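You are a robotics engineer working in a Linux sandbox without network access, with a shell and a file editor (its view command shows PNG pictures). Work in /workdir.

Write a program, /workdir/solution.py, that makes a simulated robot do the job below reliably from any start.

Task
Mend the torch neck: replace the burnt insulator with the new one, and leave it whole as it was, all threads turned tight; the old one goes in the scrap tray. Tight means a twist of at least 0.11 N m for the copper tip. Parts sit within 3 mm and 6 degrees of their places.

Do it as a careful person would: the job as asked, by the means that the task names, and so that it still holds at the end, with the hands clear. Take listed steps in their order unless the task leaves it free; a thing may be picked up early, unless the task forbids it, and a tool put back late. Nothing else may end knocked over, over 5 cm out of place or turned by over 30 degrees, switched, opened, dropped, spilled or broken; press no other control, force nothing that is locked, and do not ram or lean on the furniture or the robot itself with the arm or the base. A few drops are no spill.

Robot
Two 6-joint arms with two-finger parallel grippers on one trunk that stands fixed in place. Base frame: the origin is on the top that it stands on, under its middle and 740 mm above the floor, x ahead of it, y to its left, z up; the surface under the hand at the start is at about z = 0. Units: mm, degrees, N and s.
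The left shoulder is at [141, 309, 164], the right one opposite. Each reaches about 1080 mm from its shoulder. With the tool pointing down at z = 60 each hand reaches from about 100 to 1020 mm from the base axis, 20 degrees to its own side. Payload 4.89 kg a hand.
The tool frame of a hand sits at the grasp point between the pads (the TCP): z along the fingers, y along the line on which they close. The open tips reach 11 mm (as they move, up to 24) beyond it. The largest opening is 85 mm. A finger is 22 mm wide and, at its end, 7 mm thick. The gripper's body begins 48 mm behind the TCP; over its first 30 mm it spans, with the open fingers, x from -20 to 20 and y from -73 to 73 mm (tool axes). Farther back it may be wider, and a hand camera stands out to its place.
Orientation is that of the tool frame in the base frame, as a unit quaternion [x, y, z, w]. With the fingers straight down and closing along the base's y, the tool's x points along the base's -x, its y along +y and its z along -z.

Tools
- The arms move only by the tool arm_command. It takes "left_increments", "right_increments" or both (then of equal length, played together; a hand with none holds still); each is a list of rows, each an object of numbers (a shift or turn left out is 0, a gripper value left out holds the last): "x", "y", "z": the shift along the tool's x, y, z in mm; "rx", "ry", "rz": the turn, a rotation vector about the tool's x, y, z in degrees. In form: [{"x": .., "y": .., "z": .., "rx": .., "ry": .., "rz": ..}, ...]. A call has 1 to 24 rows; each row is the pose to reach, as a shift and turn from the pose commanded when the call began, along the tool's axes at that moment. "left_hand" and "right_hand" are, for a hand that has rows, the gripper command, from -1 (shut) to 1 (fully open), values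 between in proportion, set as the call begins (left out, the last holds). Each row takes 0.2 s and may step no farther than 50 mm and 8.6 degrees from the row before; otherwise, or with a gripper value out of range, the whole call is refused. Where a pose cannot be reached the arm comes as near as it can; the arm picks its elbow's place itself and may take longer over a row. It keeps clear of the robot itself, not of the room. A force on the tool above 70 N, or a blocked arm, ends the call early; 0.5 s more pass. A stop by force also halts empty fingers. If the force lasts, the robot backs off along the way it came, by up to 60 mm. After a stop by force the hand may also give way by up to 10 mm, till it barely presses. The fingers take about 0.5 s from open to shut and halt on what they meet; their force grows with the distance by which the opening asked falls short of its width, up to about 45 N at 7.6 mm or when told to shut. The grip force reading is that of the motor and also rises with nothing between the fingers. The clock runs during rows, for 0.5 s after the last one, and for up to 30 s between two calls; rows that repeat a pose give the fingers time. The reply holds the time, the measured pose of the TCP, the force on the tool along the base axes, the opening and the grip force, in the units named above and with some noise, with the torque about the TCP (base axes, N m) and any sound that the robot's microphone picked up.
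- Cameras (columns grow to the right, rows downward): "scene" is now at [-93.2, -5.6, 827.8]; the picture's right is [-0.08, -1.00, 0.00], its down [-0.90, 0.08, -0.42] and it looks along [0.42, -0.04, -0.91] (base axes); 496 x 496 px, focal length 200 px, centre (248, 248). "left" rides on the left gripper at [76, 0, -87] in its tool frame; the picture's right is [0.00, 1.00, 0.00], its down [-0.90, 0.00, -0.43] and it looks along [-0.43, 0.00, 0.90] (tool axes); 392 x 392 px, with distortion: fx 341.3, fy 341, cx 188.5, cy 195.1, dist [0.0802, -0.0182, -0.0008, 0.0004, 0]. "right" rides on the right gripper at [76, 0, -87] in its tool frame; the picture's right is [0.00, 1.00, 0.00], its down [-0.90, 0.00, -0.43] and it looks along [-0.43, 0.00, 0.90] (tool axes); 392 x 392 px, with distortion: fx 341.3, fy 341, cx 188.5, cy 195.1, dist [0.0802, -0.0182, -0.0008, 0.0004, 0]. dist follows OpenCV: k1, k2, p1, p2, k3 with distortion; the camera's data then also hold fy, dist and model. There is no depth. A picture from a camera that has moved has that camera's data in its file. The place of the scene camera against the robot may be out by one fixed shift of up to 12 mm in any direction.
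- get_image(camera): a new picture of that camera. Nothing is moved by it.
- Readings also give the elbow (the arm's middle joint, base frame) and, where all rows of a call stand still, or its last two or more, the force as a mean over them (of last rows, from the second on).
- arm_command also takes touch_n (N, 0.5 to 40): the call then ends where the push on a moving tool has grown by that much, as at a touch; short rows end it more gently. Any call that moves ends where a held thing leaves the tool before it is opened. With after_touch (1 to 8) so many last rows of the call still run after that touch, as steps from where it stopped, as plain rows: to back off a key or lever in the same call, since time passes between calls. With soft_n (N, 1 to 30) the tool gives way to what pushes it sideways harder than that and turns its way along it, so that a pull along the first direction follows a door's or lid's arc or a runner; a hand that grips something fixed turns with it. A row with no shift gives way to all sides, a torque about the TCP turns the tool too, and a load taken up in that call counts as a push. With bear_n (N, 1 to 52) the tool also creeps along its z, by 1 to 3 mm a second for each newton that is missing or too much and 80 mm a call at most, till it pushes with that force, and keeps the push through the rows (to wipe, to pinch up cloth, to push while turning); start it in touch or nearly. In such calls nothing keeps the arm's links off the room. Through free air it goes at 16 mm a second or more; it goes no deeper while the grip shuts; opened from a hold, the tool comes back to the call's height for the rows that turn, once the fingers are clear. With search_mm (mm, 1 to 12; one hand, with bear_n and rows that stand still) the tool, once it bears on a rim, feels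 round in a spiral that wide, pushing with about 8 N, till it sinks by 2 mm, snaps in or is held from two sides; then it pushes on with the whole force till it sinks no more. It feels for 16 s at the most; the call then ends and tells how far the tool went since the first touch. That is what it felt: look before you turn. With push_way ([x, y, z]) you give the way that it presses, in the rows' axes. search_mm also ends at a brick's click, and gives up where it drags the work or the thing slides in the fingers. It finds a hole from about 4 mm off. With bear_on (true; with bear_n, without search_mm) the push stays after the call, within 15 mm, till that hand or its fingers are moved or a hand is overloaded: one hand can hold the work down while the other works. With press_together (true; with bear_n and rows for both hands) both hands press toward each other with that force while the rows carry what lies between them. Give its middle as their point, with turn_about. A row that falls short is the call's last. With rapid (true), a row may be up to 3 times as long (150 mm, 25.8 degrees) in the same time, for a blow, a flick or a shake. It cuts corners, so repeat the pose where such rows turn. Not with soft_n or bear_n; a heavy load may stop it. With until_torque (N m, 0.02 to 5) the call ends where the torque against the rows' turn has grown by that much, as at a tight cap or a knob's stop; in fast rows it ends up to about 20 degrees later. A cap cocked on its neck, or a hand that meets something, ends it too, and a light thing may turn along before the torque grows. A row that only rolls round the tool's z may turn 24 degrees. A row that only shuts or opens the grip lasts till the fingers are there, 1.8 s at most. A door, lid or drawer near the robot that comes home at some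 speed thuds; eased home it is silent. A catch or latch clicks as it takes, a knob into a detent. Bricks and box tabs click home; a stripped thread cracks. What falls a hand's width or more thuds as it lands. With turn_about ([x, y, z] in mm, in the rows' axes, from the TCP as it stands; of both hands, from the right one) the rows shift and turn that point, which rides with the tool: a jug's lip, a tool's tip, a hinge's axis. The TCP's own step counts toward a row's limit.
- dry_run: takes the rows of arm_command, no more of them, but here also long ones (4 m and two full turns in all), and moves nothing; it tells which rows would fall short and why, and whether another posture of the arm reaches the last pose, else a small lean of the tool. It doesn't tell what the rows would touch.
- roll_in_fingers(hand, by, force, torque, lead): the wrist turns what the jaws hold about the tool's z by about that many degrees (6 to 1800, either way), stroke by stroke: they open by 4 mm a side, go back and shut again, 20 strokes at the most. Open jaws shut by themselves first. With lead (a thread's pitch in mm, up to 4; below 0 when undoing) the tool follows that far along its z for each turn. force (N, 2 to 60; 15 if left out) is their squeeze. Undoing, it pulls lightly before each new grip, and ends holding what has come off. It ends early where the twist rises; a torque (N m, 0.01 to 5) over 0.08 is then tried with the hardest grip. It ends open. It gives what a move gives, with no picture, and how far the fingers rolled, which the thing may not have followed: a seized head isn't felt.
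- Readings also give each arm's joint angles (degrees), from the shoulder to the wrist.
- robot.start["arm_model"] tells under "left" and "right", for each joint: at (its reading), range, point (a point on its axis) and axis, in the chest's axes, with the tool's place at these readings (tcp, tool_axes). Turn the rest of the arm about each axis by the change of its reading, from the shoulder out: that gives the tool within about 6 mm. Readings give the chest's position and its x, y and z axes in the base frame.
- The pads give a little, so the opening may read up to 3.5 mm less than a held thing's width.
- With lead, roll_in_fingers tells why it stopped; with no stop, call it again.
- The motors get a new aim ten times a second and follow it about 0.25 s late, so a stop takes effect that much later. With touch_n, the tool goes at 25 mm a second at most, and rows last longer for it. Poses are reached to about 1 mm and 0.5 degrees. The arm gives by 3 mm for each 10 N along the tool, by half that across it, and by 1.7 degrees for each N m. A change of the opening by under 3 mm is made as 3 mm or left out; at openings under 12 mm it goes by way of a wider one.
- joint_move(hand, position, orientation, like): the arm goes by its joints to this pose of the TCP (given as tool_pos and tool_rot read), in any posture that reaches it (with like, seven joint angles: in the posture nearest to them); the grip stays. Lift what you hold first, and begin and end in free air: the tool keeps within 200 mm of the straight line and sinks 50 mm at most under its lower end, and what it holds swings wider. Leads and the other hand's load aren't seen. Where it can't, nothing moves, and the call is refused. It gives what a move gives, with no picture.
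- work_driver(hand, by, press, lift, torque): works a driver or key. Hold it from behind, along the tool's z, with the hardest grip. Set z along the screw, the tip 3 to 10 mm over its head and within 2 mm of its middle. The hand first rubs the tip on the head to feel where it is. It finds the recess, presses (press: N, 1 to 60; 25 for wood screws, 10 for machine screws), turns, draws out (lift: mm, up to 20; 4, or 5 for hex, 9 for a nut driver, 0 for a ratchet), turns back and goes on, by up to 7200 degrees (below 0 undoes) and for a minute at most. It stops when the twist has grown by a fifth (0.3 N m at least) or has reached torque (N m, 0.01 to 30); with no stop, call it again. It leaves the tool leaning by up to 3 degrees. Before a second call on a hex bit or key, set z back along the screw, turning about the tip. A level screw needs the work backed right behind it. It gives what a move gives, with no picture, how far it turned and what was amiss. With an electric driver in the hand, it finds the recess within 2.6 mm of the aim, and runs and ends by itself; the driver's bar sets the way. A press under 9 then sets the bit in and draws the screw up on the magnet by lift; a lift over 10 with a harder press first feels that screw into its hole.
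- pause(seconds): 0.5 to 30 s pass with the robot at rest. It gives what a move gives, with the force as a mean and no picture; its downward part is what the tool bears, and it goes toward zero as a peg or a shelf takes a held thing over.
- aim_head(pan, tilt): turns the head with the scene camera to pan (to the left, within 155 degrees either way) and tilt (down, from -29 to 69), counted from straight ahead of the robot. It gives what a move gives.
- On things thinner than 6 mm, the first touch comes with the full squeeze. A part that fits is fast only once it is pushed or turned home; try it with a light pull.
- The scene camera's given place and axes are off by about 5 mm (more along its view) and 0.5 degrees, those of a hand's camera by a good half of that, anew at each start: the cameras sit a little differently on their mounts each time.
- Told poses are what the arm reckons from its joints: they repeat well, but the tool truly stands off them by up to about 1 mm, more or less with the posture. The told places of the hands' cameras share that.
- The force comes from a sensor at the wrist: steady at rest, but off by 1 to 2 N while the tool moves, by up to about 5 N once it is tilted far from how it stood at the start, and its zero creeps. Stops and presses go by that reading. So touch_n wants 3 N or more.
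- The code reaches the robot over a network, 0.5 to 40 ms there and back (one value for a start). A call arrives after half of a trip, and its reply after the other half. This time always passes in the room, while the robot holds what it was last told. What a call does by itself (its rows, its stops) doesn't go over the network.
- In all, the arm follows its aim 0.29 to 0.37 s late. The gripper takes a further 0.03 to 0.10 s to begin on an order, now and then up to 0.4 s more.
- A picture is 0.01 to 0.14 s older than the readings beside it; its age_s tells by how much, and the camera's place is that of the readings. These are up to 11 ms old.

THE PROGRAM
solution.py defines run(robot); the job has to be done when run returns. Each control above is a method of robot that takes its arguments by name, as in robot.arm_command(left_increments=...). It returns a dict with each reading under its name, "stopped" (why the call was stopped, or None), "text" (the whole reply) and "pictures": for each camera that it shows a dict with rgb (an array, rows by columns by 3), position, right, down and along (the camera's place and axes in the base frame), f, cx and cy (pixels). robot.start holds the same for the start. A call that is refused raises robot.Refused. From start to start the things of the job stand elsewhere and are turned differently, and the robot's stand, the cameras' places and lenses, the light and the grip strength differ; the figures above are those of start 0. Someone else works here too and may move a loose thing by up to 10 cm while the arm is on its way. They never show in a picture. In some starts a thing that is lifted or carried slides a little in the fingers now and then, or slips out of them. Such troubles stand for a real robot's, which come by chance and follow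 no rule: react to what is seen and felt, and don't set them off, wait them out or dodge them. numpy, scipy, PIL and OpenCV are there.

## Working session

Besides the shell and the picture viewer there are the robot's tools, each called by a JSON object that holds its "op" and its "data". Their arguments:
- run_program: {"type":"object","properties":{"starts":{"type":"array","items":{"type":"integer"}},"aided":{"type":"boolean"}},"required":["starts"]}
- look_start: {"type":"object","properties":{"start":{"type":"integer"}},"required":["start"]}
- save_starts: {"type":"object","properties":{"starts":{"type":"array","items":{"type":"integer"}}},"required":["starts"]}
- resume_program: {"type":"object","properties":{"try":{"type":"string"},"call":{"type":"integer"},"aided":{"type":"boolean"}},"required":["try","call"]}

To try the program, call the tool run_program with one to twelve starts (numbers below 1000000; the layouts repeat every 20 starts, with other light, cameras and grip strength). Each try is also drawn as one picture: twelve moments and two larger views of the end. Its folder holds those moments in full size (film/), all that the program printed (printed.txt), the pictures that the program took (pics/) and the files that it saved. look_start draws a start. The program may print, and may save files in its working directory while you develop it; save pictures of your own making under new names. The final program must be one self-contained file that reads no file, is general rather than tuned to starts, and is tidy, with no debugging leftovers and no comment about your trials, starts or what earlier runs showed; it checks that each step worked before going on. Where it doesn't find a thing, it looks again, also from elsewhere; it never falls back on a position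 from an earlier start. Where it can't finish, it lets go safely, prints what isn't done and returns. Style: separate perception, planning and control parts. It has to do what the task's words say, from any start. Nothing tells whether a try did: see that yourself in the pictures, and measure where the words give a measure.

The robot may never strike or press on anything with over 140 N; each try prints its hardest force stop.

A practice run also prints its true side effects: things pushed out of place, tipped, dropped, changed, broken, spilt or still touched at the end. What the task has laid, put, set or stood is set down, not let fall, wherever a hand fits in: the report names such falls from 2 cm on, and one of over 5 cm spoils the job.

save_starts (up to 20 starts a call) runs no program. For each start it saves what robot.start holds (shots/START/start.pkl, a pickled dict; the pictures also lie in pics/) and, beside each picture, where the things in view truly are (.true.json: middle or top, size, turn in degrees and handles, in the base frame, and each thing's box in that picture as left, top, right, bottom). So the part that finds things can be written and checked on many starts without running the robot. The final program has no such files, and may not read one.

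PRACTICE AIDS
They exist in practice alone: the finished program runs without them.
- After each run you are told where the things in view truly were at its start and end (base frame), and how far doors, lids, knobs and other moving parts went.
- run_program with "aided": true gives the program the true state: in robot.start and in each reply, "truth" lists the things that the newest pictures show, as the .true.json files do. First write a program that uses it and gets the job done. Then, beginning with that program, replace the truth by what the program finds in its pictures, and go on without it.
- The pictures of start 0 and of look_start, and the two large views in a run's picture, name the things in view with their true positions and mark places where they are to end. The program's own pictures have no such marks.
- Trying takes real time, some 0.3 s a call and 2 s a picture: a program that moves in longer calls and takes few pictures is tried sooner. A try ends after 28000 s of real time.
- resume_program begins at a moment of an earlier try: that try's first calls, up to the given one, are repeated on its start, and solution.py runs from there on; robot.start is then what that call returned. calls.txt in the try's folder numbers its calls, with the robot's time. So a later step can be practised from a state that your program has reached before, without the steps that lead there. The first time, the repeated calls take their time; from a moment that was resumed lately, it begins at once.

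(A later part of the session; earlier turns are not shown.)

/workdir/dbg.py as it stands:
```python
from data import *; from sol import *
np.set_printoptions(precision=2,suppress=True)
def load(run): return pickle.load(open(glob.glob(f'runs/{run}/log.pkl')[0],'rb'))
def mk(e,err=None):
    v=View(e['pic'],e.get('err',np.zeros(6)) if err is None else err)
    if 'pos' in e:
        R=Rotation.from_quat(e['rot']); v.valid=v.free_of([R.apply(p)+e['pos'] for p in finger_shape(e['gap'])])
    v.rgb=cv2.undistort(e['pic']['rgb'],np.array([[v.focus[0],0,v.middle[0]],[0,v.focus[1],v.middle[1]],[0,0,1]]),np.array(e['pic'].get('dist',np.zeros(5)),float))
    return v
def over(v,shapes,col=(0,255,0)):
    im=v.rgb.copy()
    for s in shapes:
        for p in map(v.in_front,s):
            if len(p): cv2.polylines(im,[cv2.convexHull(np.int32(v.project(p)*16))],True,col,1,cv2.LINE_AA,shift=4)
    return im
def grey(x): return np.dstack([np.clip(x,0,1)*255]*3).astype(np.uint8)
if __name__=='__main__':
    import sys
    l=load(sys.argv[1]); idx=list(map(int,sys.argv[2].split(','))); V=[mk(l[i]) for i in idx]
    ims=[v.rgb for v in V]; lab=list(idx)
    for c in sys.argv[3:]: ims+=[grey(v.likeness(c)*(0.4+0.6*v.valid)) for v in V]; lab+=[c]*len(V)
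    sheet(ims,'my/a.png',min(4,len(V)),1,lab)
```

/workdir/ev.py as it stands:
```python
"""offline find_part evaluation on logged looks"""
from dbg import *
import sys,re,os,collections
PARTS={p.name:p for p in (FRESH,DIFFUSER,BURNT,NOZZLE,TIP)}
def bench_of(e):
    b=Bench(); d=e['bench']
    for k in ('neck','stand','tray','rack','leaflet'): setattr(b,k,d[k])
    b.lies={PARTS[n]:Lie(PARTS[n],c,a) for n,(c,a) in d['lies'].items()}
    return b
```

```bash
cd /workdir; cat src/c_planning.py src/d_control.py
```

```text
# =============================================================================
# Planning
# =============================================================================

YAWS = range(-105, 181, 15)
LEANS = ((55, -35), (-35, 55))      # tilts for taking a lying part and for standing it up
SLANTS = (0, -30, 30, -42, 55)      # tilts for getting at a part beside something tall
SURVEY_HEIGHT = 380.0
NO_POINTS = np.zeros((0, 3))


class Bench:
    """What is known of the work place."""

    def __init__(self):
        self.neck = self.stand = self.tray = self.rack = self.leaflet = None
        self.lies = {}
        self.survey = []
        self.failed_grasps = []

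    def on_neck(self, lie):
        return apart(lie.centre, self.neck) < 4 and lie.foot[2] > 65

    def seated(self, part):
        return Lie.standing(part, at(self.neck, part.seat))

    def floor_at(self, place):
        """The height of what a part rests on there."""
        for spot, shape, z in ((self.stand, STAND, PLATE_TOP), (self.tray, TRAY, TRAY_FLOOR),
                               (self.rack, RACK, RACK_TOP)):
            if spot is not None and Room(placed(shape, spot)).distances(at(place, 4)[None]).min() < 0:
                return z
        return 0.0

    def things(self, *pairs):
        return [piece for shape, spot in pairs if spot is not None for piece in placed(shape, spot)]

    def other_parts(self, part):
        return [piece for other, lie in self.lies.items() if other is not part for piece in lie.shape()]

    def lookalikes(self, part):
        """What may hide the part or be taken for it."""
        shape = self.things((LEAFLET, self.leaflet), (SURROUNDINGS + TUBE + TUBE_END, self.stand))
        for twin in {NOZZLE: (TIP,), TIP: (NOZZLE, DIFFUSER), FRESH: (BURNT,), BURNT: (FRESH,)}.get(part, ()):
            shape += self.lies[twin].shape() if twin in self.lies else []
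        if part in (FRESH, BURNT):
            shape += self.things((BOLTS, self.stand), (RACK_TABS, self.rack)) + ROBOT_TRUNK
        return shape

    def room(self, without=None):
        """All that the hand must keep clear of, but for one part."""
        return Room(self.things((STAND + BOLTS + POST + TUBE + TUBE_END + SURROUNDINGS, self.stand),
                                (TRAY_WALLS, self.tray), (RACK + RACK_TABS, self.rack), (LEAFLET, self.leaflet))
                    + self.other_parts(without) + ROBOT_TRUNK)

    def free_places(self, part, near):
        """Places on bare bench with room round them; near ones well within the right arm's reach first."""
        grid = box(np.arange(150, 520, 15), np.arange(-260, 330, 15), (6,))
        grid = grid[self.room(part).distances(grid, 60).min(axis=0) > 50]
        bare = np.zeros(len(grid), bool)
        for view in self.survey:
            wood = (view.likeness('wood') > 0.5) & view.valid
            bare |= view.sample(wood, grid[:, None] + circle(-6 * UP, UP, 25, 12)).min(axis=1) > 0.9
        return sorted((at(place, 0) for place in grid[bare] if not self.in_tray(place, -40)),
                      key=lambda place: apart(place, near) + 0.8 * max(0, place[1] - 150))

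    def in_tray(self, place, margin):
        offset = at(place, 0) - at(self.tray, 0)
        along, across = offset @ heading(self.tray[2]), offset @ heading(self.tray[2] + 90)
        return abs(along) < 65 - margin and abs(across) < 50 - margin


class Room:
    """Convex obstacles."""

    def __init__(self, shape):
        self.pieces = [(piece.min(axis=0), piece.max(axis=0), np.unique(ConvexHull(piece).equations.round(6), axis=0))
                       for piece in shape]
        self.slender = np.vstack([NO_POINTS] + [piece for piece in shape if np.ptp(piece[:, :2], 0).max() < 40])

    def distances(self, points, most=20.0):
        """From each obstacle (rows) to each point (columns); never too large."""
        result = np.full((len(self.pieces), len(points)), float(most))
        for row, (low, high, faces) in zip(result, self.pieces):
            near = ((points > low - most) & (points < high + most)).all(axis=1)
            row[near] = np.minimum(most, (points[near] @ faces[:, :3].T + faces[:, 3]).max(axis=1))
        return result


def skin(shape, spacing=9.0):
    """Points along the edges of a shape."""
    points = []
    for piece in shape:
        edges = {edge for face in ConvexHull(piece).simplices for edge in combinations(sorted(face), 2)}
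        for a, b in edges:
            points.append(np.linspace(piece[a], piece[b], int(np.linalg.norm(piece[a] - piece[b]) / spacing) + 2))
    return np.unique(np.vstack(points).round(1), axis=0)


@lru_cache(maxsize=None)
def hand_skin(gap):
    return np.vstack([skin(finger_shape(gap)), skin(HAND_BODY, 30.0)])


def between_jaws(gap):
    return box((-8, 8), np.linspace(-gap / 2, gap / 2, 9), np.linspace(-40, finger_reach(gap), 9))


def wrist_skin(pose, base):
    """Points on the arm's two links before the hand."""
    wrist = pose.carry([0, 0, -242.0])
    out = at(wrist - base, 0)
    side = heading(bearing(out) - np.sign(base[1]) * np.degrees(np.arccos(min(1, 127 / np.linalg.norm(out)))))
    back = np.cross(side, pose.rotation.apply(UP)) * -np.sign(base[1])
    joint = wrist + 100 * unit(back)
    ball = np.vstack([circle(np.zeros(3), axis, 60, 8) for axis in np.eye(3)])
    return np.vstack([ball + joint + side * offset for offset in (20, -60, -140)])


@dataclass
class Grasp:
    """A pose for gripping or letting go, come at from rise above it with the fingers gap apart."""
    pose: Pose
    width: float
    gap: float
    rise: float = 0.0
    cost: float = 0.0
    true: bool = True   # straight and centred, as the work on the neck needs

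    @property
    def above(self):
        return self.pose.shifted(UP * self.rise)

    def is_like(self, other):
        turn = (self.pose.yaw - other.pose.yaw + 90) % 180 - 90
        return apart(self.pose.place, other.pose.place) < 4 and abs(turn) < 12 and self.gap == other.gap


def grasp_of(lie, pose, width, spare):
    return Grasp(pose, width, min(85, width + spare), lie.centre[2] + lie.height / 2 + 38 - pose.place[2])


def grasps_from_above(lie):
    """Grasps with the fingers down; the narrow, off-centre and slanted ones are for tight spots."""
    part, grasps = lie.part, []
    if lie.upright:
        ways = [(yaw, part.width, ()) for yaw in YAWS]
    else:
        sizes = (part.width, part.length)
        ways = [(bearing(lie.axis) + 90 * quarter, sizes[quarter % 2], sizes[1 - quarter % 2] / 2 + np.array([1, 5]))
                for quarter in range(-4, 5)]
    for (yaw, width, by_end), tilt in product(ways, SLANTS):
        slant = np.radians(abs(tilt))
        corner = PAD_HALF * np.sin(slant)
        if lie.upright:
            ends = Pose(lie.foot + UP * (part.hold - finger_reach(width) + corner), yaw, tilt)
        else:
            ends = Pose(lie.centre, yaw, tilt).backed(-min(5, (part.width / 2 - 1.5 - corner) / np.cos(slant)))
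        narrow = [(9, side * shift) for shift in (7, *by_end) for side in (-1, 1)]
        for spare, shift in [(20, 0), (9, 0), *narrow]:
            if -130 < yaw < 215 and not (tilt and shift and lie.upright):
                grasp = grasp_of(lie, ends.backed(finger_reach(width)).shifted(heading(yaw) * shift), width, spare)
                grasp.cost, grasp.true = 70 * (spare < 20) + 40 * abs(shift) + 10 * abs(tilt), not (tilt or shift)
                grasps.append(grasp)
    return grasps


def leaning_grasps(lie):
    """Grasps of a lying part, so slanted that a quarter turn of the hand stands the part on its foot."""
    part, grasps = lie.part, []
    for axis in (lie.axis, -lie.axis)[:1 + part.two_way]:
        axis = heading(bearing(axis))
        for (tilt, _), turns in product(LEANS, (-360, 0, 360)):
            slant = np.radians(abs(tilt))
            along = max(2.5, part.length - 50) + PAD_HALF * np.cos(slant) - part.length / 2
            up = max(2.5, part.width / 2 - 9) + PAD_HALF * np.sin(slant) - part.width / 2
            pose = Pose(lie.centre + axis * along + UP * up, bearing(axis * np.sign(tilt)) + turns, tilt)
            if -150 < pose.yaw < 235:
                grasps.append(grasp_of(lie, pose.backed(finger_reach(part.width)), part.width, 20))
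    return grasps


def pose_resting(load, place, yaw, tilt=0.0):
    """The pose at which the load rests on the place."""
    lie = Pose(np.zeros(3), yaw, tilt).holding(load)
    return Pose(place + UP * lie.height / 2 - lie.centre, yaw, tilt)


class Planner:
    """Chooses poses and ways that keep a hand and its load clear of things."""

    def __init__(self, bench, hand):
        self.bench, self.hand = bench, hand
        self.body = Room(HAND_BODY)

    @property
    def open_air(self):
        return np.array([330.0, self.hand.base[1] / 4, 320.0])

    def clearances(self, room, pose, gap, extra=NO_POINTS):
        """The hand's distance from each obstacle and its body's from the bench; and its lowest point's height."""
        local = hand_skin(round(gap))
        wrist = wrist_skin(pose, self.hand.base)
        points = np.vstack([pose.carry(np.vstack([extra, local])), wrist])
        body = np.vstack([pose.carry(local[local[:, 2] < -40]), wrist])
        slender = self.body.distances(pose.rotation.inv().apply(room.slender - pose.place))
        return np.r_[room.distances(points).min(axis=1), slender.min(), body[:, 2].min()], points[:, 2].min()

    def leg(self, room, start, goal, gap):
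        """Waypoints from start to goal over the things between them, or None. A load is carried low."""
        load = self.hand.load
        extra = skin(load.shape()) if load else NO_POINTS
        count = int(max(apart(start.place, goal.place) / 15, abs(goal.yaw - start.yaw) / 15,
                        abs(goal.tilt - start.tilt) / 10)) + 2
        poses = [start.towards(goal, share) for share in np.linspace(0, 1, count)]
        levels = np.arange((min if load else max)(start.place[2], goal.place[2]), 560, 12)
        # What is too tall to rise above may be passed as closely as the way begins or ends.
        first, last = (self.clearances(room, pose.at_height(560), gap, extra)[0] for pose in (start, goal))
        margins = np.minimum(first - 1, np.clip(last - 1, -4, 11.5))

        def is_clear(pose):
            gaps, lowest = self.clearances(room, pose, gap, extra)
            return (gaps > margins).all() and lowest > (38 if load else 12)

        heights = [next((z for z in levels if is_clear(pose.at_height(z))), None) for pose in poses]
        if None in heights:
            return None
        heights = maximum_filter1d(heights, 3)
        heights[[0, -1]] = np.maximum(heights[[0, -1]], (start.place[2], goal.place[2]))
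        steps = np.arange(count)
        heights = (heights - 36 * abs(steps - steps[:, None])).max(axis=1)
        corners = [0, 0, *np.flatnonzero(abs(np.diff(heights, 2)) > 0.1) + 1, -1, -1]
        return [poses[k].at_height(heights[k]) for k in corners] + [goal]

    def route(self, goal, gap, then=()):
        """Waypoints to the goal: straight, or else by way of a turn in open air; or None."""
        if not 200 < apart(goal.place, self.hand.base) < 880:
            return None
        start, room, gap = self.hand.pose, self.bench.room(), min(gap, self.hand.gap)
        detour = [Pose(self.open_air, pose.yaw, pose.tilt) for pose in (start, goal)]
        for stations in [start, goal], [start, *detour, goal]:
            legs = [self.leg(room, a, b, gap) for a, b in zip(stations, stations[1:])]
            if all(legs) and self.hand.can_reach([*chain(*legs), *then]):
                return list(chain(*legs))
        return None

    def choose(self, grasps, part, least=-1.5, seen=None):
        """The reachable grasp with the most room round it and the least turning, or None.

        With seen, the camera should also have a free line of sight to that point.
        """
        room, rated = self.bench.room(part), []
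        for grasp in grasps:
            jaws = between_jaws(grasp.gap) if apart(grasp.pose.place, self.bench.neck) > 8 else NO_POINTS
            gaps = np.min([self.clearances(room, grasp.pose.shifted(UP * rise), grasp.gap, jaws)[0]
                           for rise in (0, 15, 30)], axis=0)
            if gaps.min() > least:
                cost = grasp.cost + (np.maximum(0, 15 - gaps) ** 2).sum() + 250 * max(0, 2 - gaps.min())
                cost += 0.2 * abs(grasp.pose.yaw - self.hand.pose.yaw)
                cost += 300 * sum(map(grasp.is_like, self.bench.failed_grasps))
                if seen is not None:
                    sight = np.linspace(seen, grasp.pose.carry(CAMERA_AT), 30)[3:]
                    cost += 30 * max(0, 12 - room.distances(sight).min())
                rated.append((cost, len(rated), grasp))
        out_of_reach = set()
        for _, _, grasp in sorted(rated):
            way = grasp.pose.yaw, grasp.pose.tilt, round(grasp.pose.place[2] / 30)
            if way not in out_of_reach and self.route(grasp.above, grasp.gap, [grasp.pose]):
                return grasp
            out_of_reach.add(way)
        return None

    def way_out(self):
        """The shortest level shift after which the load can rise past what hangs over it."""
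        room, hand = self.bench.room(self.hand.load.part), self.hand
        points = skin(hand.load_lie().shape(), 5.0)
        rising = np.vstack([points + UP * z for z in (3, 13, 23)])
        least = min(0, self.clearances(room, hand.pose, hand.gap)[0].min())
        shifts = (heading(angle) * length for length in range(0, 50, 7) for angle in range(0, 360, 30))
        return next((shift for shift in shifts if room.distances(rising + shift).min() > 0.5
                     and self.clearances(room, hand.pose.shifted(shift), hand.gap)[0].min() >= least), 0 * UP)

    def placing(self, place, tilt=0.0, least=-1.5, yaws=YAWS, rise=14):
        """The best way to rest the load on the place, or None."""
        load, width = self.hand.load, self.hand.load_width
        return self.choose([Grasp(pose_resting(load, place, yaw, tilt), width, min(85, width + 20), rise)
                            for yaw in yaws], load.part, least)

    def free_placing(self, near, tilt=0.0):
        """The best way to rest the load on a free place of the bench."""
        for place in self.bench.free_places(self.hand.load.part, near)[:300:4]:
            way = self.placing(place, tilt, 10, YAWS[1::2])
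            if way:
                return way
        raise Trouble('there is no free place on the bench')

    def roomy_placing(self, near):
        """A way to lay the load down where a leaning hand can take it."""
        load, tilt = self.hand.load, self.hand.pose.tilt
        for place in self.bench.free_places(load.part, near)[:400:8]:
            for yaw in sorted(YAWS[1::2], key=lambda yaw: abs(yaw - self.hand.pose.yaw)):
                there = pose_resting(load, place, yaw, tilt).holding(load)
                way = self.choose(leaning_grasps(there), load.part, 14) and self.placing(place, tilt, 10, [yaw])
                if way:
                    return way
        raise Trouble('there is no room to stand the %s up' % load.part.name)

    def survey_poses(self):
        x, y = self.bench.neck
        return [Pose(np.array([max(190, x + ahead), y + aside, SURVEY_HEIGHT]))
                for ahead, aside in ((0, -170), (0, 130), (170, -60), (170, -260))]

    def lookouts(self, near):
        """Poses from which to search: close over the place, then all over the bench and from all sides."""
        spots = box(np.arange(self.bench.neck[0] + 380, -120, -210), np.arange(-560, 800, 270), (SURVEY_HEIGHT,))
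        wide = [(apart(spot, near) + 150 * rank, rank, Pose(spot - 80 * heading(yaw), yaw))
                for rank, yaw in enumerate((0, 180, 90, -90)) for spot in spots]
        poses = [Pose(at(near, 250), yaw) for yaw in (0, 180)] + [way[2] for way in sorted(wide, key=lambda w: w[:2])]
        room = self.bench.room()
        return [pose for pose in poses
                if 260 < apart(pose.place, self.hand.base) < 800 and self.clearances(room, pose, 85)[0].min() > 15]

    def close_lookout(self, lie, views):
        """A pose for a close look at the part, from another direction than the given views; or None."""
        ways = []
        for yaw, tilt, distance in product(YAWS, SLANTS[:3], (85, 150)):
            pose = Pose(lie.centre, yaw, tilt).backed(distance)
            sights = [unit(origin - lie.centre) for origin in [pose.carry(CAMERA_AT)] + [v.origin for v in views]]
            if all(sights[0] @ other < 0.82 for other in sights[1:]):
                ways.append(Grasp(pose, 65, 85, cost=5 * abs(tilt)))
        best = self.choose(ways, lie.part, 11.5, lie.centre)
        return best and best.pose

# =============================================================================
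# Control
# =============================================================================

class Hand:
    """One arm, moved by absolute poses. load is the held part, in the tool frame."""

    def __init__(self, robot, side):
        self.robot, self.side, self.base = robot, side, ARM_BASE[side]
        self.reading = robot.start
        self.load, self.load_width = None, 0.0
        self.mount_error = np.zeros(6)
        self.take_measured_pose()

    def read(self, name):
        return np.array(self.reading['%s_%s' % (self.side, name)], float)

    @property
    def place(self):
        return self.read('tool_pos')

    @property
    def rotation(self):
        return Rotation.from_quat(self.read('tool_rot'))

    @property
    def gap(self):
        return float(self.read('finger_gap'))

    @property
    def twist(self):
        """The torque, in N m, with which the held part resists being screwed in."""
        return float(self.read('wrist_torque')[2])

    @property
    def unwound_yaw(self):
        """The yaw at which the last joint is in the middle of its range."""
        return float(self.read('joint angles')[0]) * self.handedness

    @property
    def handedness(self):
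        """The arms are mirror images of each other."""
        return 1 if self.side == 'right' else -1

    def take_measured_pose(self):
        """Count the next rows from where the tool is."""
        _, closing, ahead = self.rotation.as_matrix().T
        about = self.unwound_yaw - self.read('joint angles')[-1] * self.handedness
        yaw = about + (bearing(closing) - 90 - about + 180) % 360 - 180
        tilt = np.degrees(np.arctan2(-ahead @ heading(yaw), -ahead[2]))
        self.pose = Pose(self.place, yaw, tilt if abs(tilt) > 2 else 0.0)
        self.commanded = self.rotation

    def rows(self, poses):
        """The poses as increments; the rotation vectors run on without a jump past half a turn."""
        back, rows, turn = self.commanded.inv(), [], np.zeros(3)
        for pose in poses:
            short = (back * pose.rotation).as_rotvec(degrees=True)
            other = short * (1 - 360 / max(np.linalg.norm(short), 1e-9))
            turn = min(short, other, key=lambda vector: np.linalg.norm(vector - turn))
            values = np.append(back.apply(pose.place - self.pose.place), turn)
            rows.append(dict(zip(('x', 'y', 'z', 'rx', 'ry', 'rz'), map(float, values))))
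        return rows

    def steps(self, waypoints, shift, turn, roll):
        poses, last = [], self.pose
        for pose in waypoints:
            way = np.linalg.norm(pose.place - last.place)
            swing = np.hypot(pose.yaw - last.yaw, pose.tilt - last.tilt)
            only_rolls = way < 0.005 * swing and pose.tilt == last.tilt == 0
            count = max(1, int(np.ceil(max(way / shift, swing / (roll if only_rolls else turn)) - 1e-6)))
            poses += [last.towards(pose, (k + 1) / count) for k in range(count)]
            last = pose
        return poses

    def can_reach(self, waypoints):
        poses = self.steps(waypoints, 400, 60, 60)
        rows = self.rows([poses[k] for k in np.unique(np.linspace(0, len(poses) - 1, 24).round().astype(int))])
        try:
            return self.robot.dry_run(**{self.side + '_increments': rows})['text'].startswith('every row is in reach')
        except self.robot.Refused:
            return False

    def play(self, poses, gap=None, **options):
        """One call of the arm. Returns why it stopped early, if it did."""
        if gap is not None:
            options[self.side + '_hand'] = float(np.clip(gap / 42.5 - 1, -1, 1))
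        try:
            self.reading = self.robot.arm_command(**{self.side + '_increments': self.rows(poses)}, **options)
        except self.robot.Refused as refusal:
            raise Trouble('a move was refused: %s' % refusal) from refusal
        stopped = self.reading['stopped']
        short = np.linalg.norm(self.place - poses[-1].place) > 25
        if "on the row's line" in (stopped or ''):
            way = unit(poses[-1].place - self.pose.place)
            self.pose = self.pose.shifted(way * (way @ (self.place - self.pose.place)))
        elif stopped or 'bear_n' in options:
            self.take_measured_pose()
        else:
            self.pose, self.commanded = poses[-1], poses[-1].rotation
        lost = 'left the tool' in (stopped or '')
        if self.load and (lost or self.gap < self.load_width - 2):
            raise Slipped('the %s slipped' % self.load.part.name)
        if (stopped or short) and not (lost or options.keys() & {'touch_n', 'until_torque', 'bear_n'}):
            raise Trouble('the %s arm was held up: %s' % (self.side, stopped or 'it fell short'))
        return stopped

    def move(self, *waypoints, gap=None, settle=0, shift=45.0, roll=22.0, **options):
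        """Through the waypoints; a new gap is set before the tool moves."""
        poses = self.steps(waypoints, shift, 8.0, roll)
        if gap is not None or abs(poses[0].yaw - self.pose.yaw) > 8:
            poses.insert(0, self.pose)
        poses += poses[-1:] * settle
        for first in range(0, len(poses), 24):
            stopped = self.play(poses[first:first + 24], None if first else gap, **options)
            if stopped:
                return stopped
        if settle and self.has_drifted():
            self.take_measured_pose()
            self.play(self.steps(poses[-1:], 10.0, 8.0, 8.0) + poses[-1:])
        return None

    def has_drifted(self):
        """Whether the tool rests in free air, but not where the rows add up to."""
        turned = np.degrees((self.commanded.inv() * self.rotation).magnitude())
        return np.linalg.norm(self.read('force')) < 4 and (turned > 1.5 or apart(self.place, self.pose.place) > 5)

    def carry_along(self, route):
        """Go gently, one stretch to a call, so that the grip is checked at each bend."""
        for waypoint in route[1:-2]:
            self.move(waypoint, shift=26.0)
        self.move(route[-1], shift=26.0, settle=2)

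    def centre_on(self, place):
        """Take out the sideways lag that the arm has left."""
        for _ in range(2):
            if apart(place, self.place) > 0.35:
                self.move(self.pose.shifted(at(place, 0) - at(self.place, 0)), settle=1)

    def feel_down(self, z, force=4):
        """Lower the tool to z; whether it touched something on the way."""
        return bool(self.move(self.pose.at_height(z), shift=5.0, settle=1, touch_n=force))

    def feel_for_hole(self):
        self.play([self.pose] * 2, bear_n=6, search_mm=4)

    def holds_fast(self):
        """Whether the gripped part resists a pull; one that does not is left raised."""
        return bool(self.move(self.pose.shifted(UP * 8), shift=2.0, settle=1, touch_n=4))

    def resists_tug(self):
        """Whether the gripped part resists a tug that is too light to undo a snap fit."""
        level = self.pose
        self.move(level, settle=1)
        before = self.read('force')[2]
        self.move(level.shifted(UP * 1.5), settle=2)
        pull = before - self.read('force')[2]
        self.move(level)
        return pull > 1.8

    def set_gap(self, gap):
        self.play([self.pose], gap)

    def grip(self, lie, width):
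        """Shut the fingers on the part; whether it is between them."""
        self.set_gap(0)
        if not width - 4.5 < self.gap < width + 2:
            return False
        back = self.rotation.inv()
        centre, axis = back.apply(lie.centre - self.place), back.apply(lie.axis)
        axis = axis * [1, 0, 1] if abs(axis[1]) < 0.7 else axis * [0, 1, 0]
        self.load, self.load_width = Lie(lie.part, centre * [1, 0, 1], unit(axis)), self.gap
        return True

    def check_hold(self, part):
        """After a slip: rise, and count the part as hanging by its end if the fingers have caught it again."""
        self.load = None
        self.move(self.pose.shifted(UP * 45), settle=2, touch_n=10)
        if self.gap > 4:
            down = self.rotation.inv().apply(-UP)
            centre = UP * finger_reach(self.gap) + down * (part.length / 2 - 3)
            self.load, self.load_width = Lie(part, centre, -down), self.gap

    def load_lie(self):
        """Where the held part is in the room."""
        centre, axis = self.rotation.apply([self.load.centre, self.load.axis])
        return Lie(self.load.part, self.place + centre, axis)

    def let_go(self, spare=20):
        self.load = None
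        self.set_gap(min(85, self.load_width + spare))

    def look(self):
        """A view from the hand's camera, without what the fingers and their load hide."""
        view = View(self.robot.get_image(camera=self.side)['pictures'][self.side], self.mount_error)
        hidden = finger_shape(self.gap) + (self.load.shape() if self.load else [])
        view.valid = view.free_of([self.rotation.apply(piece) + self.place for piece in hidden])
        return view

    def stow(self):
        """Swing the arm up and out to its own side, clear of the work and of the head's view."""
        start, out = self.pose, at(self.pose.place - self.base, 0)
        self.move(*(Pose(self.base + heading(np.interp(share, (0, 1), (bearing(out), -100 * self.handedness)))
                         * np.interp(share, (0, 0.3), (np.linalg.norm(out), 460))
                         + UP * np.interp(share, (0, 0.2), (start.place[2], 540)),
                         np.interp(share, (0, 1), (start.yaw, -60 * self.handedness)))
                    for share in np.linspace(0.2, 1, 5)), shift=49.0)
```

```bash
cd /workdir; cat src/b_perception.py
```

```text
# =============================================================================
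# Perception
# =============================================================================

# Colours as (log red/green, log blue/green), counted from the bench's wood.
TINTS = {
    'wood': ((0, 0), (0.03, -0.08), (0.06, -0.16)),
    'grey': ((-0.09, 0.15), (-0.15, 0.24), (-0.22, 0.36)),
    'pink': ((0.2, 0.25), (0.3, 0.27)),
    'copper': ((0.3, -0.05), (0.38, -0.18), (0.43, -0.33), (0.48, -0.5), (0.55, -0.1), (0.7, -0.35), (0.9, -0.25),
               (0.38, 0.04)),
    'red': ((0.6, 0.19), (0.75, 0.17), (0.9, 0.12), (1.1, 0.05)),
    'blue': ((-0.5, 0.7), (-0.65, 0.85)),
    'brass': ((0.1, -0.45), (0.12, -0.7)),
}


def ramp(values, low, high):
    return np.clip((values - low) / (high - low), 0, 1)


def disc(size):
    return cv2.getStructuringElement(cv2.MORPH_ELLIPSE, (size, size))


class View:
    """An undistorted picture with its camera's pose and its colours."""

    def __init__(self, picture, mount_error=np.zeros(6)):
        self.focus = np.array([picture['f'], picture.get('fy', picture['f'])], float)
        self.middle = np.array([picture['cx'], picture['cy']], float)
        self.told = (np.array(picture['position'], float),
                     np.array([picture[key] for key in ('right', 'down', 'along')], float))
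        self.remount(mount_error)
        lens = np.array([[self.focus[0], 0, self.middle[0]], [0, self.focus[1], self.middle[1]], [0, 0, 1]])
        bend = np.array(picture.get('dist', np.zeros(5)), float)
        rgb = np.asarray(picture['rgb'], np.float32)
        self.valid = cv2.undistort(np.ones(rgb.shape[:2], np.float32), lens, bend) > 0.99
        red, green, blue = np.log(cv2.GaussianBlur(cv2.undistort(rgb, lens, bend), (0, 0), 0.7) + 8).transpose(2, 0, 1)
        levels = np.dstack([red - green, blue - green, green])
        wood = (abs(levels[..., 0] - 0.2) < 0.15) & (abs(levels[..., 1] + 0.35) < 0.14) & (green > 4)
        levels -= np.median(levels[wood], axis=0) if wood.mean() > 0.02 else np.float32([0.2, -0.33, 4.8])
        self.tint, self.light = levels[..., :2], np.ascontiguousarray(levels[..., 2])
        self.off_tint = {name: np.min([np.hypot(levels[..., 0] - u, levels[..., 1] - v) for u, v in tints], axis=0)
                         for name, tints in TINTS.items()}

    def remount(self, error):
        """Correct the camera's pose by a shift and a turn in its own axes."""
        origin, axes = self.told
        self.origin = origin + error[:3] @ axes
        self.axes = Rotation.from_rotvec(error[3:], degrees=True).as_matrix() @ axes

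    def project(self, points):
        seen = (np.asarray(points) - self.origin) @ self.axes.T
        return seen[..., :2] / np.maximum(seen[..., 2:], 10) * self.focus + self.middle

    def point_at(self, pixel, z):
        ray = np.append((np.asarray(pixel) - self.middle) / self.focus, 1) @ self.axes
        return self.origin + ray * (z - self.origin[2]) / ray[2]

    def mm_per_pixel(self, point):
        return (point - self.origin) @ self.axes[2] / self.focus[0]

    def sample(self, image, points):
        pixels = np.atleast_2d(self.project(points)).astype(np.float32)
        grid = pixels if pixels.ndim == 3 else pixels[None]
        return cv2.remap(image.astype(np.float32), grid, None, cv2.INTER_LINEAR).reshape(pixels.shape[:-1])

    def draw(self, shape, size=None, corner=(0, 0), zoom=1.0):
        """The shape's silhouette, in the whole picture or in a zoomed window of it."""
        canvas = np.zeros(size or self.valid.shape, np.uint8)
        for piece in map(self.in_front, shape):
            if len(piece):
                pixels = (self.project(piece) - corner) * zoom
                cv2.fillConvexPoly(canvas, cv2.convexHull(np.int32(np.round(pixels * 16))), 1, shift=4)
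        return canvas

    def in_front(self, piece):
        """The portion of a convex piece that is ahead of the lens."""
        depth = (piece - self.origin) @ self.axes[2] - 30
        if depth.min() > 0:
            return piece
        ahead, behind = piece[depth > 0], piece[depth <= 0]
        share = depth[depth > 0, None] / (depth[depth > 0, None] - depth[depth <= 0])
        cuts = ahead[:, None] + share[..., None] * (behind - ahead[:, None])
        return np.vstack([ahead, cuts.reshape(-1, 3)])

    def free_of(self, shape, margin=3):
        """The valid pixels that the shape does not cover."""
        return self.valid & (cv2.dilate(self.draw(shape), np.ones((2 * margin + 1,) * 2, np.uint8)) == 0)

    def likeness(self, colour):
        """From 0 to 1, how much each pixel looks like the colour."""
        if colour == 'white':
            like = np.float32(self.likeness('grey') * ramp(self.light, -1.5, -1.0))
            return cv2.morphologyEx(like, cv2.MORPH_OPEN, disc(3))
        if colour == 'soot':
            plain = ramp(np.hypot(self.tint[..., 0] - 0.05, self.tint[..., 1] - 0.13), 0.4, 0.2)
            return plain * ramp(self.light, -0.1, -0.3) * ramp(4 * self.tint.sum(axis=2) - self.light, 0.65, 1.05)
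        rival = np.min([off for name, off in self.off_tint.items() if name != colour], axis=0)
        like = ramp(self.off_tint[colour] / (self.off_tint[colour] + rival + 1e-6), 0.75, 0.25)
        red, blue = self.tint.transpose(2, 0, 1)
        if colour == 'copper':
            glint = cv2.morphologyEx(like, cv2.MORPH_CLOSE, disc(13)) * ramp(self.light, -0.1, 0.15)
            blue_lit = ramp(red, 0.0, 0.12) * ramp(blue, -0.05, 0.1) * ramp(self.light, -0.35, -0.55)
            like = np.max([like, glint, blue_lit * cv2.dilate(np.float32(self.likeness('blue')), disc(25))], axis=0)
        if colour == 'pink':
            wood_lit = ramp(red, 0.14, 0.22) * ramp(red, 0.45, 0.37) * ramp(blue, -0.01, 0.07)
            like = np.maximum(like, wood_lit * cv2.dilate(cv2.erode(like, disc(3)), disc(35)))
        return like

    def blobs(self, colour, z, areas, ignore=(), thinnest=0.0):
        """Patches of the colour whose area on the level z is in range: (middle, outline) of each."""
        mask = np.uint8((self.likeness(colour) > 0.5) & self.free_of(ignore))
        size = max(2, int(thinnest / self.mm_per_pixel(self.point_at(self.middle, z))))
        for contour in cv2.findContours(mask, cv2.RETR_LIST, cv2.CHAIN_APPROX_NONE)[0]:
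            if cv2.contourArea(contour) < (4 * size) ** 2:
                cv2.drawContours(mask, [contour], -1, 1, -1)
        mask = cv2.morphologyEx(mask, cv2.MORPH_OPEN, np.ones((size, size), np.uint8))
        found = []
        for contour in cv2.findContours(mask, cv2.RETR_EXTERNAL, cv2.CHAIN_APPROX_NONE)[0]:
            if len(contour) < 8:
                continue
            outline = np.array([self.point_at(pixel, z) for pixel in cv2.convexHull(contour)[:, 0]])
            flat = cv2.moments(np.float32(outline[:, :2]))
            if areas[0] < flat['m00'] < areas[1] and (outline - self.origin).dot(self.axes[2]).min() > 0:
                found.append((np.array([flat['m10'] / flat['m00'], flat['m01'] / flat['m00'], z]), outline))
        return found


class Silhouettes:
    """Windows round a thing in one or more views, to fit its shape to its colour."""

    def __init__(self, views, colour, centre, radius, ignore=()):
        self.windows = []
        for view in views:
            half = radius / max(view.mm_per_pixel(centre), 0.1)
            corner, zoom = view.project(centre) - half, 100 / half
            warp = np.array([[zoom, 0, -corner[0] * zoom], [0, zoom, -corner[1] * zoom]])
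            like, valid = (cv2.warpAffine(np.float32(image), warp, (200, 200))
                           for image in (view.likeness(colour), view.free_of(ignore)))
            self.windows.append((view, corner, zoom, like, valid, (2 * like - 1) * valid))

    def gain(self, shape):
        return sum(float(weight[view.draw(shape, (200, 200), corner, zoom) > 0].sum())
                   for view, corner, zoom, _, _, weight in self.windows)

    def fit(self, shape_of, guess, steps, effort=40):
        """The values near the guess whose shape covers the colour best, and that shape's gain."""
        guess, steps = np.array(guess, float), np.array(steps, float)
        simplex = np.vstack([np.zeros(len(guess)), np.eye(len(guess))])
        best = minimize(lambda x: -self.gain(shape_of(guess + x * steps)), simplex[0], method='Nelder-Mead',
                        options=dict(initial_simplex=simplex, xatol=0.02, fatol=1, maxfev=effort * len(guess)))
        return guess + best.x * steps, -best.fun

    def match(self, shape):
        """The overlap of shape and colour, from 0 to 1, and the share of the shape that is in sight."""
        both = either = visible = whole = 1e-6
        for view, corner, zoom, like, valid, _ in self.windows:
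            drawn = view.draw(shape, (200, 200), corner, zoom)
            near = cv2.dilate(drawn, np.ones((25, 25), np.uint8)) * valid
            both += (drawn * (like > 0.5) * valid).sum()
            either += (np.maximum(drawn, like > 0.5) * near).sum()
            visible += (drawn * valid).sum()
            whole += drawn.sum()
        return (both / either if visible > 50 else 0.0), visible / whole


def hole_contrast(view, centres, radius):
    """How much darker it is just inside than just outside level circles, for an array of centres."""
    rim = circle(np.zeros(3), UP, 1.0, 36)
    band = max(0.5, 1.2 * view.mm_per_pixel(centres[0]))
    inside, outside = (centres[:, None] + rim * (radius + side * band) for side in (-1, 1))
    step = view.sample(view.light, outside) - view.sample(view.light, inside)
    seen = view.sample(view.valid, outside) * view.sample(view.valid, inside)
    return (np.tanh(step) * seen).mean(axis=1)


def find_hole(view, guess, radius, span):
    """The middle of the dark round hole within span of the guess, and its contrast."""
    best = np.array(guess, float)
    for reach, step in ((span, 0.6), (0.8, 0.05)):
        offsets = np.arange(-reach, reach + step / 2, step)
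        centres = best + box(offsets, offsets, (0,))
        contrast = hole_contrast(view, centres, radius)
        best = centres[contrast.argmax()]
    return best, float(contrast.max())


def find_mouth(view, guess, span):
    """The middle of the nozzle's mouth on the neck."""
    mouth, contrast = find_hole(view, at(guess, NOZZLE.seat + NOZZLE.length), NOZZLE.bore, span)
    return mouth if contrast > 0.3 else None


def mouth_height(view, neck):
    """The z of the nozzle's mouth on the neck's axis, or None."""
    centres = np.array([at(neck, z) for z in NOZZLE.seat + NOZZLE.length + np.arange(-6, 20, 0.25)])
    contrast = hole_contrast(view, centres, NOZZLE.bore)
    return centres[contrast.argmax(), 2] if contrast.max() > 0.2 else None


def calibrate(views, mouths):
    """The camera's error on its mount and the neck's axis, from the mouth seen all round."""
    pixels = [view.project(mouth) for view, mouth in zip(views, mouths)]

    def misfit(values):
        for view in views:
            view.remount(values[:6])
        off = [view.project(at(values[6:], mouths[0][2])) - pixel for view, pixel in zip(views, pixels)]
        return np.concatenate([np.ravel(off) / 0.3, values[:3] / 2.0, values[3:6] / 0.3])

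    best = least_squares(misfit, np.r_[np.zeros(6), np.mean(mouths, axis=0)[:2]]).x
    worst = np.abs(misfit(best)[:-6]).max() * 0.3
    return (best[:6], best[6:]) if worst < 2.0 else None


def bare_share(view, points):
    """The share of the points at which the view shows bare wood."""
    return float(view.sample((view.likeness('wood') > 0.5) & view.valid & (view.light > -0.7), points).mean())


def colour_share(view, colour, points):
    """The share of the points in sight at which the view shows the colour."""
    seen = view.sample(view.valid, points)
    return float(view.sample(view.likeness(colour), points) @ seen / max(1, seen.sum()))


def find_stand(view):
    """The rough middle of the blue plate that has bench all round it."""
    plates = [(bare_share(view, circle(at(middle, 0), UP, 95)), tuple(middle))
              for middle, _ in view.blobs('blue', PLATE_TOP, (3500, 16000))]
    bare, middle = max(plates, default=(0, None))
    return np.array(middle[:2]) if bare > 0.45 else None


def find_stand_turn(views, neck):
    """The direction in which the torch's tube leaves the stand."""
    blue = Silhouettes(views, 'blue', at(neck, 20), 110)
    turn = max(range(0, 180, 10), key=lambda angle: blue.gain(placed(STAND, (*neck, angle))))
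    turn = blue.fit(lambda x: placed(STAND, (*neck, x[0])), [turn], [4])[0][0]
    black = Silhouettes(views, 'soot', at(neck, 20), 220)
    return max((turn, turn - 180), key=lambda angle: black.gain(placed(TUBE_END, (*neck, angle))))


def find_block(views, shape, colour, z, areas, least_match, near=None):
    """The spot (x, y, turn) of an oblong thing on the bench, by its colour and outline."""
    radius = 1.5 * np.linalg.norm(np.vstack(shape), axis=1).max()
    best, best_match = None, least_match
    for view in views:
        for middle, _ in view.blobs(colour, z, areas):
            if near is not None and apart(middle, near[0]) > near[1]:
                continue
            seen = Silhouettes(views, colour, middle, radius)
            rough = [seen.fit(lambda x: placed(shape, x), (*middle[:2], turn), (radius / 8, radius / 8, 15), 25)
                     for turn in range(0, 360, 45)]
            spot = seen.fit(lambda x: placed(shape, x), max(rough, key=lambda r: r[1])[0], (5, 5, 3))[0]
            match, visible = seen.match(placed(shape, spot))
            if match > best_match and visible > 0.1:
                best, best_match = spot, match
    return best


def find_rack(views):
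    """The spot of the rack: three dark holes in a row, in wood."""
    best, best_depth = None, 0.0
    for view in views:
        hollow = cv2.GaussianBlur(view.light, (0, 0), 4.0) - cv2.GaussianBlur(view.light, (0, 0), 1.0)
        peaks = (hollow == cv2.dilate(hollow, np.ones((7, 7), np.uint8))) & (hollow > 0.25) & view.valid
        holes = [(view.point_at((u, v), RACK_TOP), hollow[v, u]) for v, u in np.argwhere(peaks)]
        holes = [hole for hole in holes if bare_share(view, circle(hole[0], UP, 9, 12)) > 0.7]
        for (a, depth_a), (b, depth_b) in combinations(holes, 2):
            if abs(apart(a, b) - 2 * RACK_PITCH) < 4:
                for c, depth_c in holes:
                    depth = min(depth_a, depth_b, depth_c)
                    if apart(c, (a + b) / 2) < 2.5 and depth > best_depth:
                        best, best_depth = np.append(((a + b + c) / 3)[:2], bearing(b - a)), depth
    return best


def find_by_bore(view, lie, span):
    """The standing part within span of the given lie, by the dark bore in its upper end; or None."""
    part = lie.part
    if not (part.bore and lie.upright):
        return None
    top, contrast = find_hole(view, lie.top, part.bore, span)
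    rim = view.sample(view.likeness(part.colour), circle(top, UP, (part.bore + part.top_radius) / 2))
    return Lie.standing(part, top - UP * part.length) if contrast > 0.25 and rim.mean() > 0.75 else None


def fit_standing(seen, part, foot):
    shift = seen.fit(lambda x: Lie.standing(part, foot + at(x, 0)).shape(), (0, 0), (3, 3))[0]
    return Lie.standing(part, foot + at(shift, 0))


def fit_lying(seen, part, centre, may_slope):
    """The best fit of the part on its side; with two views it may also lie aslant on something."""
    floor = centre[2] - part.width / 2

    def lie(x, y, turn, rise=0.0, slope=0.0):
        level, up = np.cos(np.radians(slope)), np.sin(np.radians(slope))
        under = max(r * level + (part.length / 2 - h) * up for h, r in chain(*part.outline))
        z = np.clip(floor + rise, 0, floor + 2) + under
        return Lie(part, at(centre + [x, y, 0], z), heading(turn) * level + UP * up)

    def shape(values):
        return lie(*values).shape()

    rough = [seen.fit(shape, (0, 0, turn), (3, 3, 15), 20) for turn in range(0, 180 if part.two_way else 360, 45)]
    flat, flat_gain = seen.fit(shape, max(rough, key=lambda r: r[1])[0], (1, 1, 4))
    if may_slope:
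        sloped, gain = seen.fit(shape, (*flat, 0, 0), (1.5, 1.5, 5, -4, 5), 60)
        if gain > 1.05 * flat_gain:
            return lie(*sloped)
    return lie(*flat)


def find_part(views, part, ignore, floor_at, near=None):
    """How a loose part stands or lies in the views, or None. near is (place, distance)."""
    areas = (0.3 * part.width * min(part.length, 30), 4 * part.width * part.length)
    best, best_match, tried = None, 0.62, []
    for view in views:
        for middle, _ in view.blobs(part.colour, part.width / 2, areas, ignore, 0.4 * part.width):
            pixel = view.project(middle)
            stands = view.point_at(pixel, part.length / 2)
            floor = floor_at(stands)
            foot = at(view.point_at(pixel, floor + part.length / 2), floor)
            lies = view.point_at(pixel, floor_at(middle) + part.width / 2)
            if any(apart(lies, other) < 8 for other in tried):
                continue
            if near is not None and min(apart(lies, near[0]), apart(foot, near[0])) > near[1]:
                continue
            tried.append(lies)
            seen = Silhouettes(views, part.colour, lies, 0.6 * part.length + part.width + 8, ignore)
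            standing = fit_standing(seen, part, foot)
            certain = find_by_bore(view, standing, 8)
            if certain:
                return certain
            for lie in standing, fit_lying(seen, part, lies, len(views) > 1):
                match, visible = seen.match(lie.shape())
                if part.two_way and lie.upright:
                    match -= 0.1
                if match > best_match and visible > 0.4:
                    best, best_match = lie, match
    return best


def find_again(view, lie, ignore):
    """The part where the view shows it now, if that is about where and how it was; else None."""
    def shifted(x):
        return Lie(lie.part, lie.centre + at(x, 0), lie.axis)

    found = find_by_bore(view, lie, 5)
    if found:
        return found
    seen = Silhouettes([view], lie.part.colour, lie.centre, 0.6 * lie.part.length + lie.part.width + 8, ignore)
    found = shifted(seen.fit(lambda x: shifted(x).shape(), (0, 0), (1.5, 1.5))[0])
    return found if seen.match(found.shape())[0] > 0.6 else None


def find_on_neck(view, part, neck, ignore):
    """The part as it sits on the neck's axis, at whatever height, or None.

    The side of a ring may take on the bench's tint, so its upper face alone will do.
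    """
    if part.seat + part.length < POST_TOP:
        ignore = ignore + [rod(at(neck, part.seat + part.length), at(neck, POST_TOP), 5)]
    lies = [Lie.standing(part, at(neck, part.seat + rise)) for rise in np.arange(0, 40, 0.5)]
    options = [(lie, lie.shape()) for lie in lies]
    if part.two_way:
        options += [(lie, [circle(lie.top, UP, part.top_radius)]) for lie in lies]
    seen = Silhouettes([view], part.colour, lies[20].centre, part.length / 2 + 35, ignore)
    lie, shape = max(options, key=lambda option: seen.gain(option[1]))
    return lie if seen.match(shape)[0] > 0.5 else None
```

```bash
cd /workdir; cat src/a_shapes.py; ls runs/054_start3020; cat show.py t11.py
```

```text
"""Replace the burnt insulator of a welding torch neck.

The right hand pulls the nozzle, unscrews the tip, lifts off the diffuser and
the burnt insulator, and builds the neck up again with the new insulator.
Lengths are in mm, angles in degrees, places in the robot's base frame.

Sections: shapes, perception, planning, control, the job.
"""
from dataclasses import dataclass
from functools import lru_cache
from itertools import chain, combinations, product

import cv2
import numpy as np
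from scipy.ndimage import maximum_filter1d
from scipy.optimize import least_squares, minimize
from scipy.spatial import ConvexHull
from scipy.spatial.transform import Rotation


class Trouble(Exception):
    """A step did not work."""


class Slipped(Trouble):
    """The held part has left the fingers, or nearly."""


class OutOfReach(Trouble):
    """This hand cannot get at the part."""


# =============================================================================
# Shapes. A shape is a list of convex pieces, each an array of corner points.
# =============================================================================

UP = np.array([0.0, 0.0, 1.0])


def at(place, z):
    return np.array([place[0], place[1], z], float)


def unit(vector):
    return vector / max(np.linalg.norm(vector), 1e-9)


def heading(angle):
    return np.array([np.cos(np.radians(angle)), np.sin(np.radians(angle)), 0.0])


def bearing(vector):
    return float(np.degrees(np.arctan2(vector[1], vector[0])))


def apart(a, b):
    """The distance of two places, seen from above."""
    return float(np.hypot(a[0] - b[0], a[1] - b[1]))


def box(xs, ys, zs):
    return np.array(list(product(xs, ys, zs)), float)


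def circle(centre, axis, radius, count=24):
    across = unit(np.cross(axis, UP if abs(axis[2]) < 0.9 else [1.0, 0.0, 0.0]))
    turn = np.linspace(0, 2 * np.pi, count, endpoint=False)[:, None]
    return centre + radius * (np.cos(turn) * across + np.sin(turn) * np.cross(axis, across))


def rod(start, end, radius):
    start, end = np.array(start, float), np.array(end, float)
    axis = unit(end - start)
    return np.vstack([circle(start, axis, radius, 12), circle(end, axis, radius, 12)])


def placed(shape, spot):
    """The shape set on the bench at spot = (x, y, turn)."""
    ahead = heading(spot[2])
    axes = np.array([ahead, np.cross(UP, ahead), UP])
    return [piece @ axes + at(spot, 0) for piece in shape]


@dataclass(frozen=True)
class Part:
    """A round part of the neck. Heights count from its lower end."""
    name: str
    colour: str
    outline: tuple      # convex sections, each as (height, radius) pairs
    width: float        # between the pads
    hold: float         # height of the TCP in a grip from above
    seat: float         # z of the lower end when it sits on the neck
    bore: float = 0.0   # radius of the hole in its upper end

    @property
    def length(self):
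        return self.outline[-1][-1][0]

    @property
    def top_radius(self):
        return self.outline[-1][-1][1]

    @property
    def two_way(self):
        """Both ends are alike."""
        return self.outline[0][0][1] == self.top_radius


@dataclass
class Lie:
    """Where a part is: its middle, and the direction of its upper end."""
    part: Part
    centre: np.ndarray
    axis: np.ndarray

    @classmethod
    def standing(cls, part, foot):
        return cls(part, np.array(foot, float) + UP * part.length / 2, UP)

    @property
    def foot(self):
        return self.centre - self.axis * self.part.length / 2

    @property
    def top(self):
        return self.centre + self.axis * self.part.length / 2

    @property
    def upright(self):
        return self.axis[2] > 0.9

    @property
    def height(self):
        return float(np.ptp(np.vstack(self.shape())[:, 2]))

    def shape(self):
        rim = circle(np.zeros(3), self.axis, 1.0)
        return [np.vstack([self.foot + self.axis * h + rim * r for h, r in section])
                for section in self.part.outline]


NOZZLE = Part('copper nozzle', 'copper', (((0, 14), (46, 14), (70, 11)),), 28, 44, 74, 8.5)
TIP = Part('copper tip', 'copper',
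           (((0, 3), (7, 3)), ((7, 7), (19, 7)), ((19, 6), (31, 6), (40, 4))), 15, 33, 101)
DIFFUSER = Part('gas diffuser', 'pink', (((0, 9.5), (18, 9.5)),), 19, 26, 90, 6.1)
BURNT = Part('burnt insulator', 'soot', (((0, 11), (16, 11)),), 22, 26, 74, 6.1)
FRESH = Part('new insulator', 'white', (((0, 11), (16, 11)),), 22, 26, 74, 6.1)

POST_TOP = 108.0
THREAD_PITCH = 1.25
PLATE_TOP, TRAY_FLOOR, RACK_TOP = 8.0, 4.0, 12.0
RACK_PITCH = 23.5

STAND = [box((-40, 40), (-55, 55), (0, PLATE_TOP)), box((-18, 18), (-20, 20), (0, 70))]
BOLTS = [rod((x, y, 8), (x, y, 13), 5) for x in (-30, 30) for y in (-45, 45)]
POST = [rod((0, 0, 70), (0, 0, 74), 14), rod((0, 0, 74), (0, 0, POST_TOP), 6)]
TUBE = [rod((18, 0, 27), (72, 0, 27), 7), rod((70, 0, 27), (126, -42, 27), 7)]
TUBE_END = [rod((122, -40, 27), (154, -64, 27), 15)]
TRAY = [box((-65, 65), (-50, 50), (0, 28))]
TRAY_WALLS = [box(xs, (-50, 50), (0, 28)) for xs in ((-65, -61), (61, 65))] + \
             [box((-65, 65), ys, (0, 28)) for ys in ((-50, -46), (46, 50))]
RACK = [box((-40, 40), (-13, 13), (0, RACK_TOP))]
RACK_TABS = [box(xs, (-10, 10), (0, 7)) for xs in ((-58, -40), (40, 58))]
LEAFLET = [np.vstack([box((-210, 210), (-96, 96), (0,)), box((-210, 210), (39,), (265,))])]
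# The wall behind the bench and the place of the valve beside the work, counted from the stand.
SURROUNDINGS = [box((495, 600), (-900, 900), (40, 900)), box((160, 270), (-485, -375), (0, 55))]
ARM_BASE = {'left': np.array([60.0, 420.0, 0.0]), 'right': np.array([60.0, -420.0, 0.0])}
ROBOT_TRUNK = [rod((0, 0, 0), (0, 0, 90), 52), box((-150, 48), (-35, 35), (50, 150))] + \
              [rod(base, base + 260 * UP, 95) for base in ARM_BASE.values()]

PAD_HALF = 11.0
CAMERA_AT = np.array([76.0, 0.0, -87.0])
# The hand's body, wrist and camera, in the tool frame.
HAND_BODY = [box((-20, 20), (-35, 35), (-48, -78)), rod((0, 0, -78), (0, 0, -190), 45),
             rod((0, 0, -190), (0, 0, -320), 62), CAMERA_AT + box((-40, 24), (-24, 24), (8, -35))]


def finger_reach(gap):
    """How far the finger ends stand beyond the TCP."""
    return np.sqrt(57.0 ** 2 - (gap / 2 - 5.5) ** 2) - 33.0


def finger_shape(gap):
    """Pads and linkages in the tool frame."""
    half, end = gap / 2, finger_reach(gap)
    pieces = []
    for side in (-1, 1):
        def slab(x, inner, outer, z):
            return box((-x, x), (side * inner, side * outer), (z,))
        pieces += [np.vstack([slab(PAD_HALF, half, half + 7.5, end), slab(PAD_HALF, half, half + 9, end - 15)]),
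                   np.vstack([slab(PAD_HALF, half, half + 12, end - 15), slab(14, half, half + 19, end - 38)]),
                   np.vstack([slab(14, half + 2, half + 20, end - 38), slab(20, half + 2, half + 33, end - 55),
                              slab(20, 12, 73, -78)])]
    return pieces


@dataclass
class Pose:
    """A pose of the tool: fingers down, turned by yaw, then tilted about the closing line.

    At yaw 0 the camera is on the robot's side of the fingers. A positive tilt raises it.
    """
    place: np.ndarray
    yaw: float = 0.0
    tilt: float = 0.0

    @property
    def rotation(self):
        return Rotation.from_euler('ZY', [self.yaw, 180 + self.tilt], degrees=True)

    def shifted(self, by):
        return Pose(self.place + by, self.yaw, self.tilt)

    def at_height(self, z):
        return Pose(at(self.place, z), self.yaw, self.tilt)

    def backed(self, by):
        """The pose drawn back along the fingers."""
        return Pose(self.carry([0, 0, -by]), self.yaw, self.tilt)

    def towards(self, other, share):
        return Pose(*(a + (b - a) * share for a, b in
                      ((self.place, other.place), (self.yaw, other.yaw), (self.tilt, other.tilt))))

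    def carry(self, points):
        """Points of the tool frame in the base frame."""
        return self.rotation.apply(points) + self.place

    def holding(self, load):
        """A lie of the tool frame in the base frame."""
        return Lie(load.part, self.carry(load.centre), self.rotation.apply(load.axis))

calls.txt
film
film.png
pics
printed.txt
solution.py
from dbg import *
import sys
ims=[];lab=[]
for a in sys.argv[1:]:
    run,idx,name,*col=a.split(':'); l=load(run)
    for i in map(int,idx.split(',')):
        v=mk(l[i]); t=[t for n,t in l[i]['truth'].items() if name in n]
        for im in [v.rgb.copy()]+[grey(v.likeness(c)*(0.4+0.6*v.valid)) for c in col]:
            if t: cv2.circle(im,tuple(map(int,v.project(np.array(t[0]['centre'])))),int(40/v.mm_per_pixel(np.array(t[0]['centre']))),(0,255,0),1)
            ims.append(im); lab.append('%s #%d'%(run[-2:],i))
sheet(ims,'my/a.png',min(4,len(ims)),1,lab)
from ev import *
import sys
for a in sys.argv[1:]:
    run,idx,name=a.split(':'); l=load(run); idx=list(map(int,idx.split(',')))
    P=[p for n,p in PARTS.items() if name in n][0]; b=bench_of(l[idx[0]]); b.lies.pop(P,None)
    V=[mk(l[i]) for i in idx]; t=[t for n,t in l[idx[0]]['truth'].items() if name in n][0]
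    r=find_part(V,P,b.lookalikes(P),b.floor_at,(np.array(t['centre']),130) if len(V)>1 else None)
    print(a,t['centre'],t['yaw'],r and (r.centre,bearing(r.axis),np.degrees(np.arcsin(r.axis[2]))))
```

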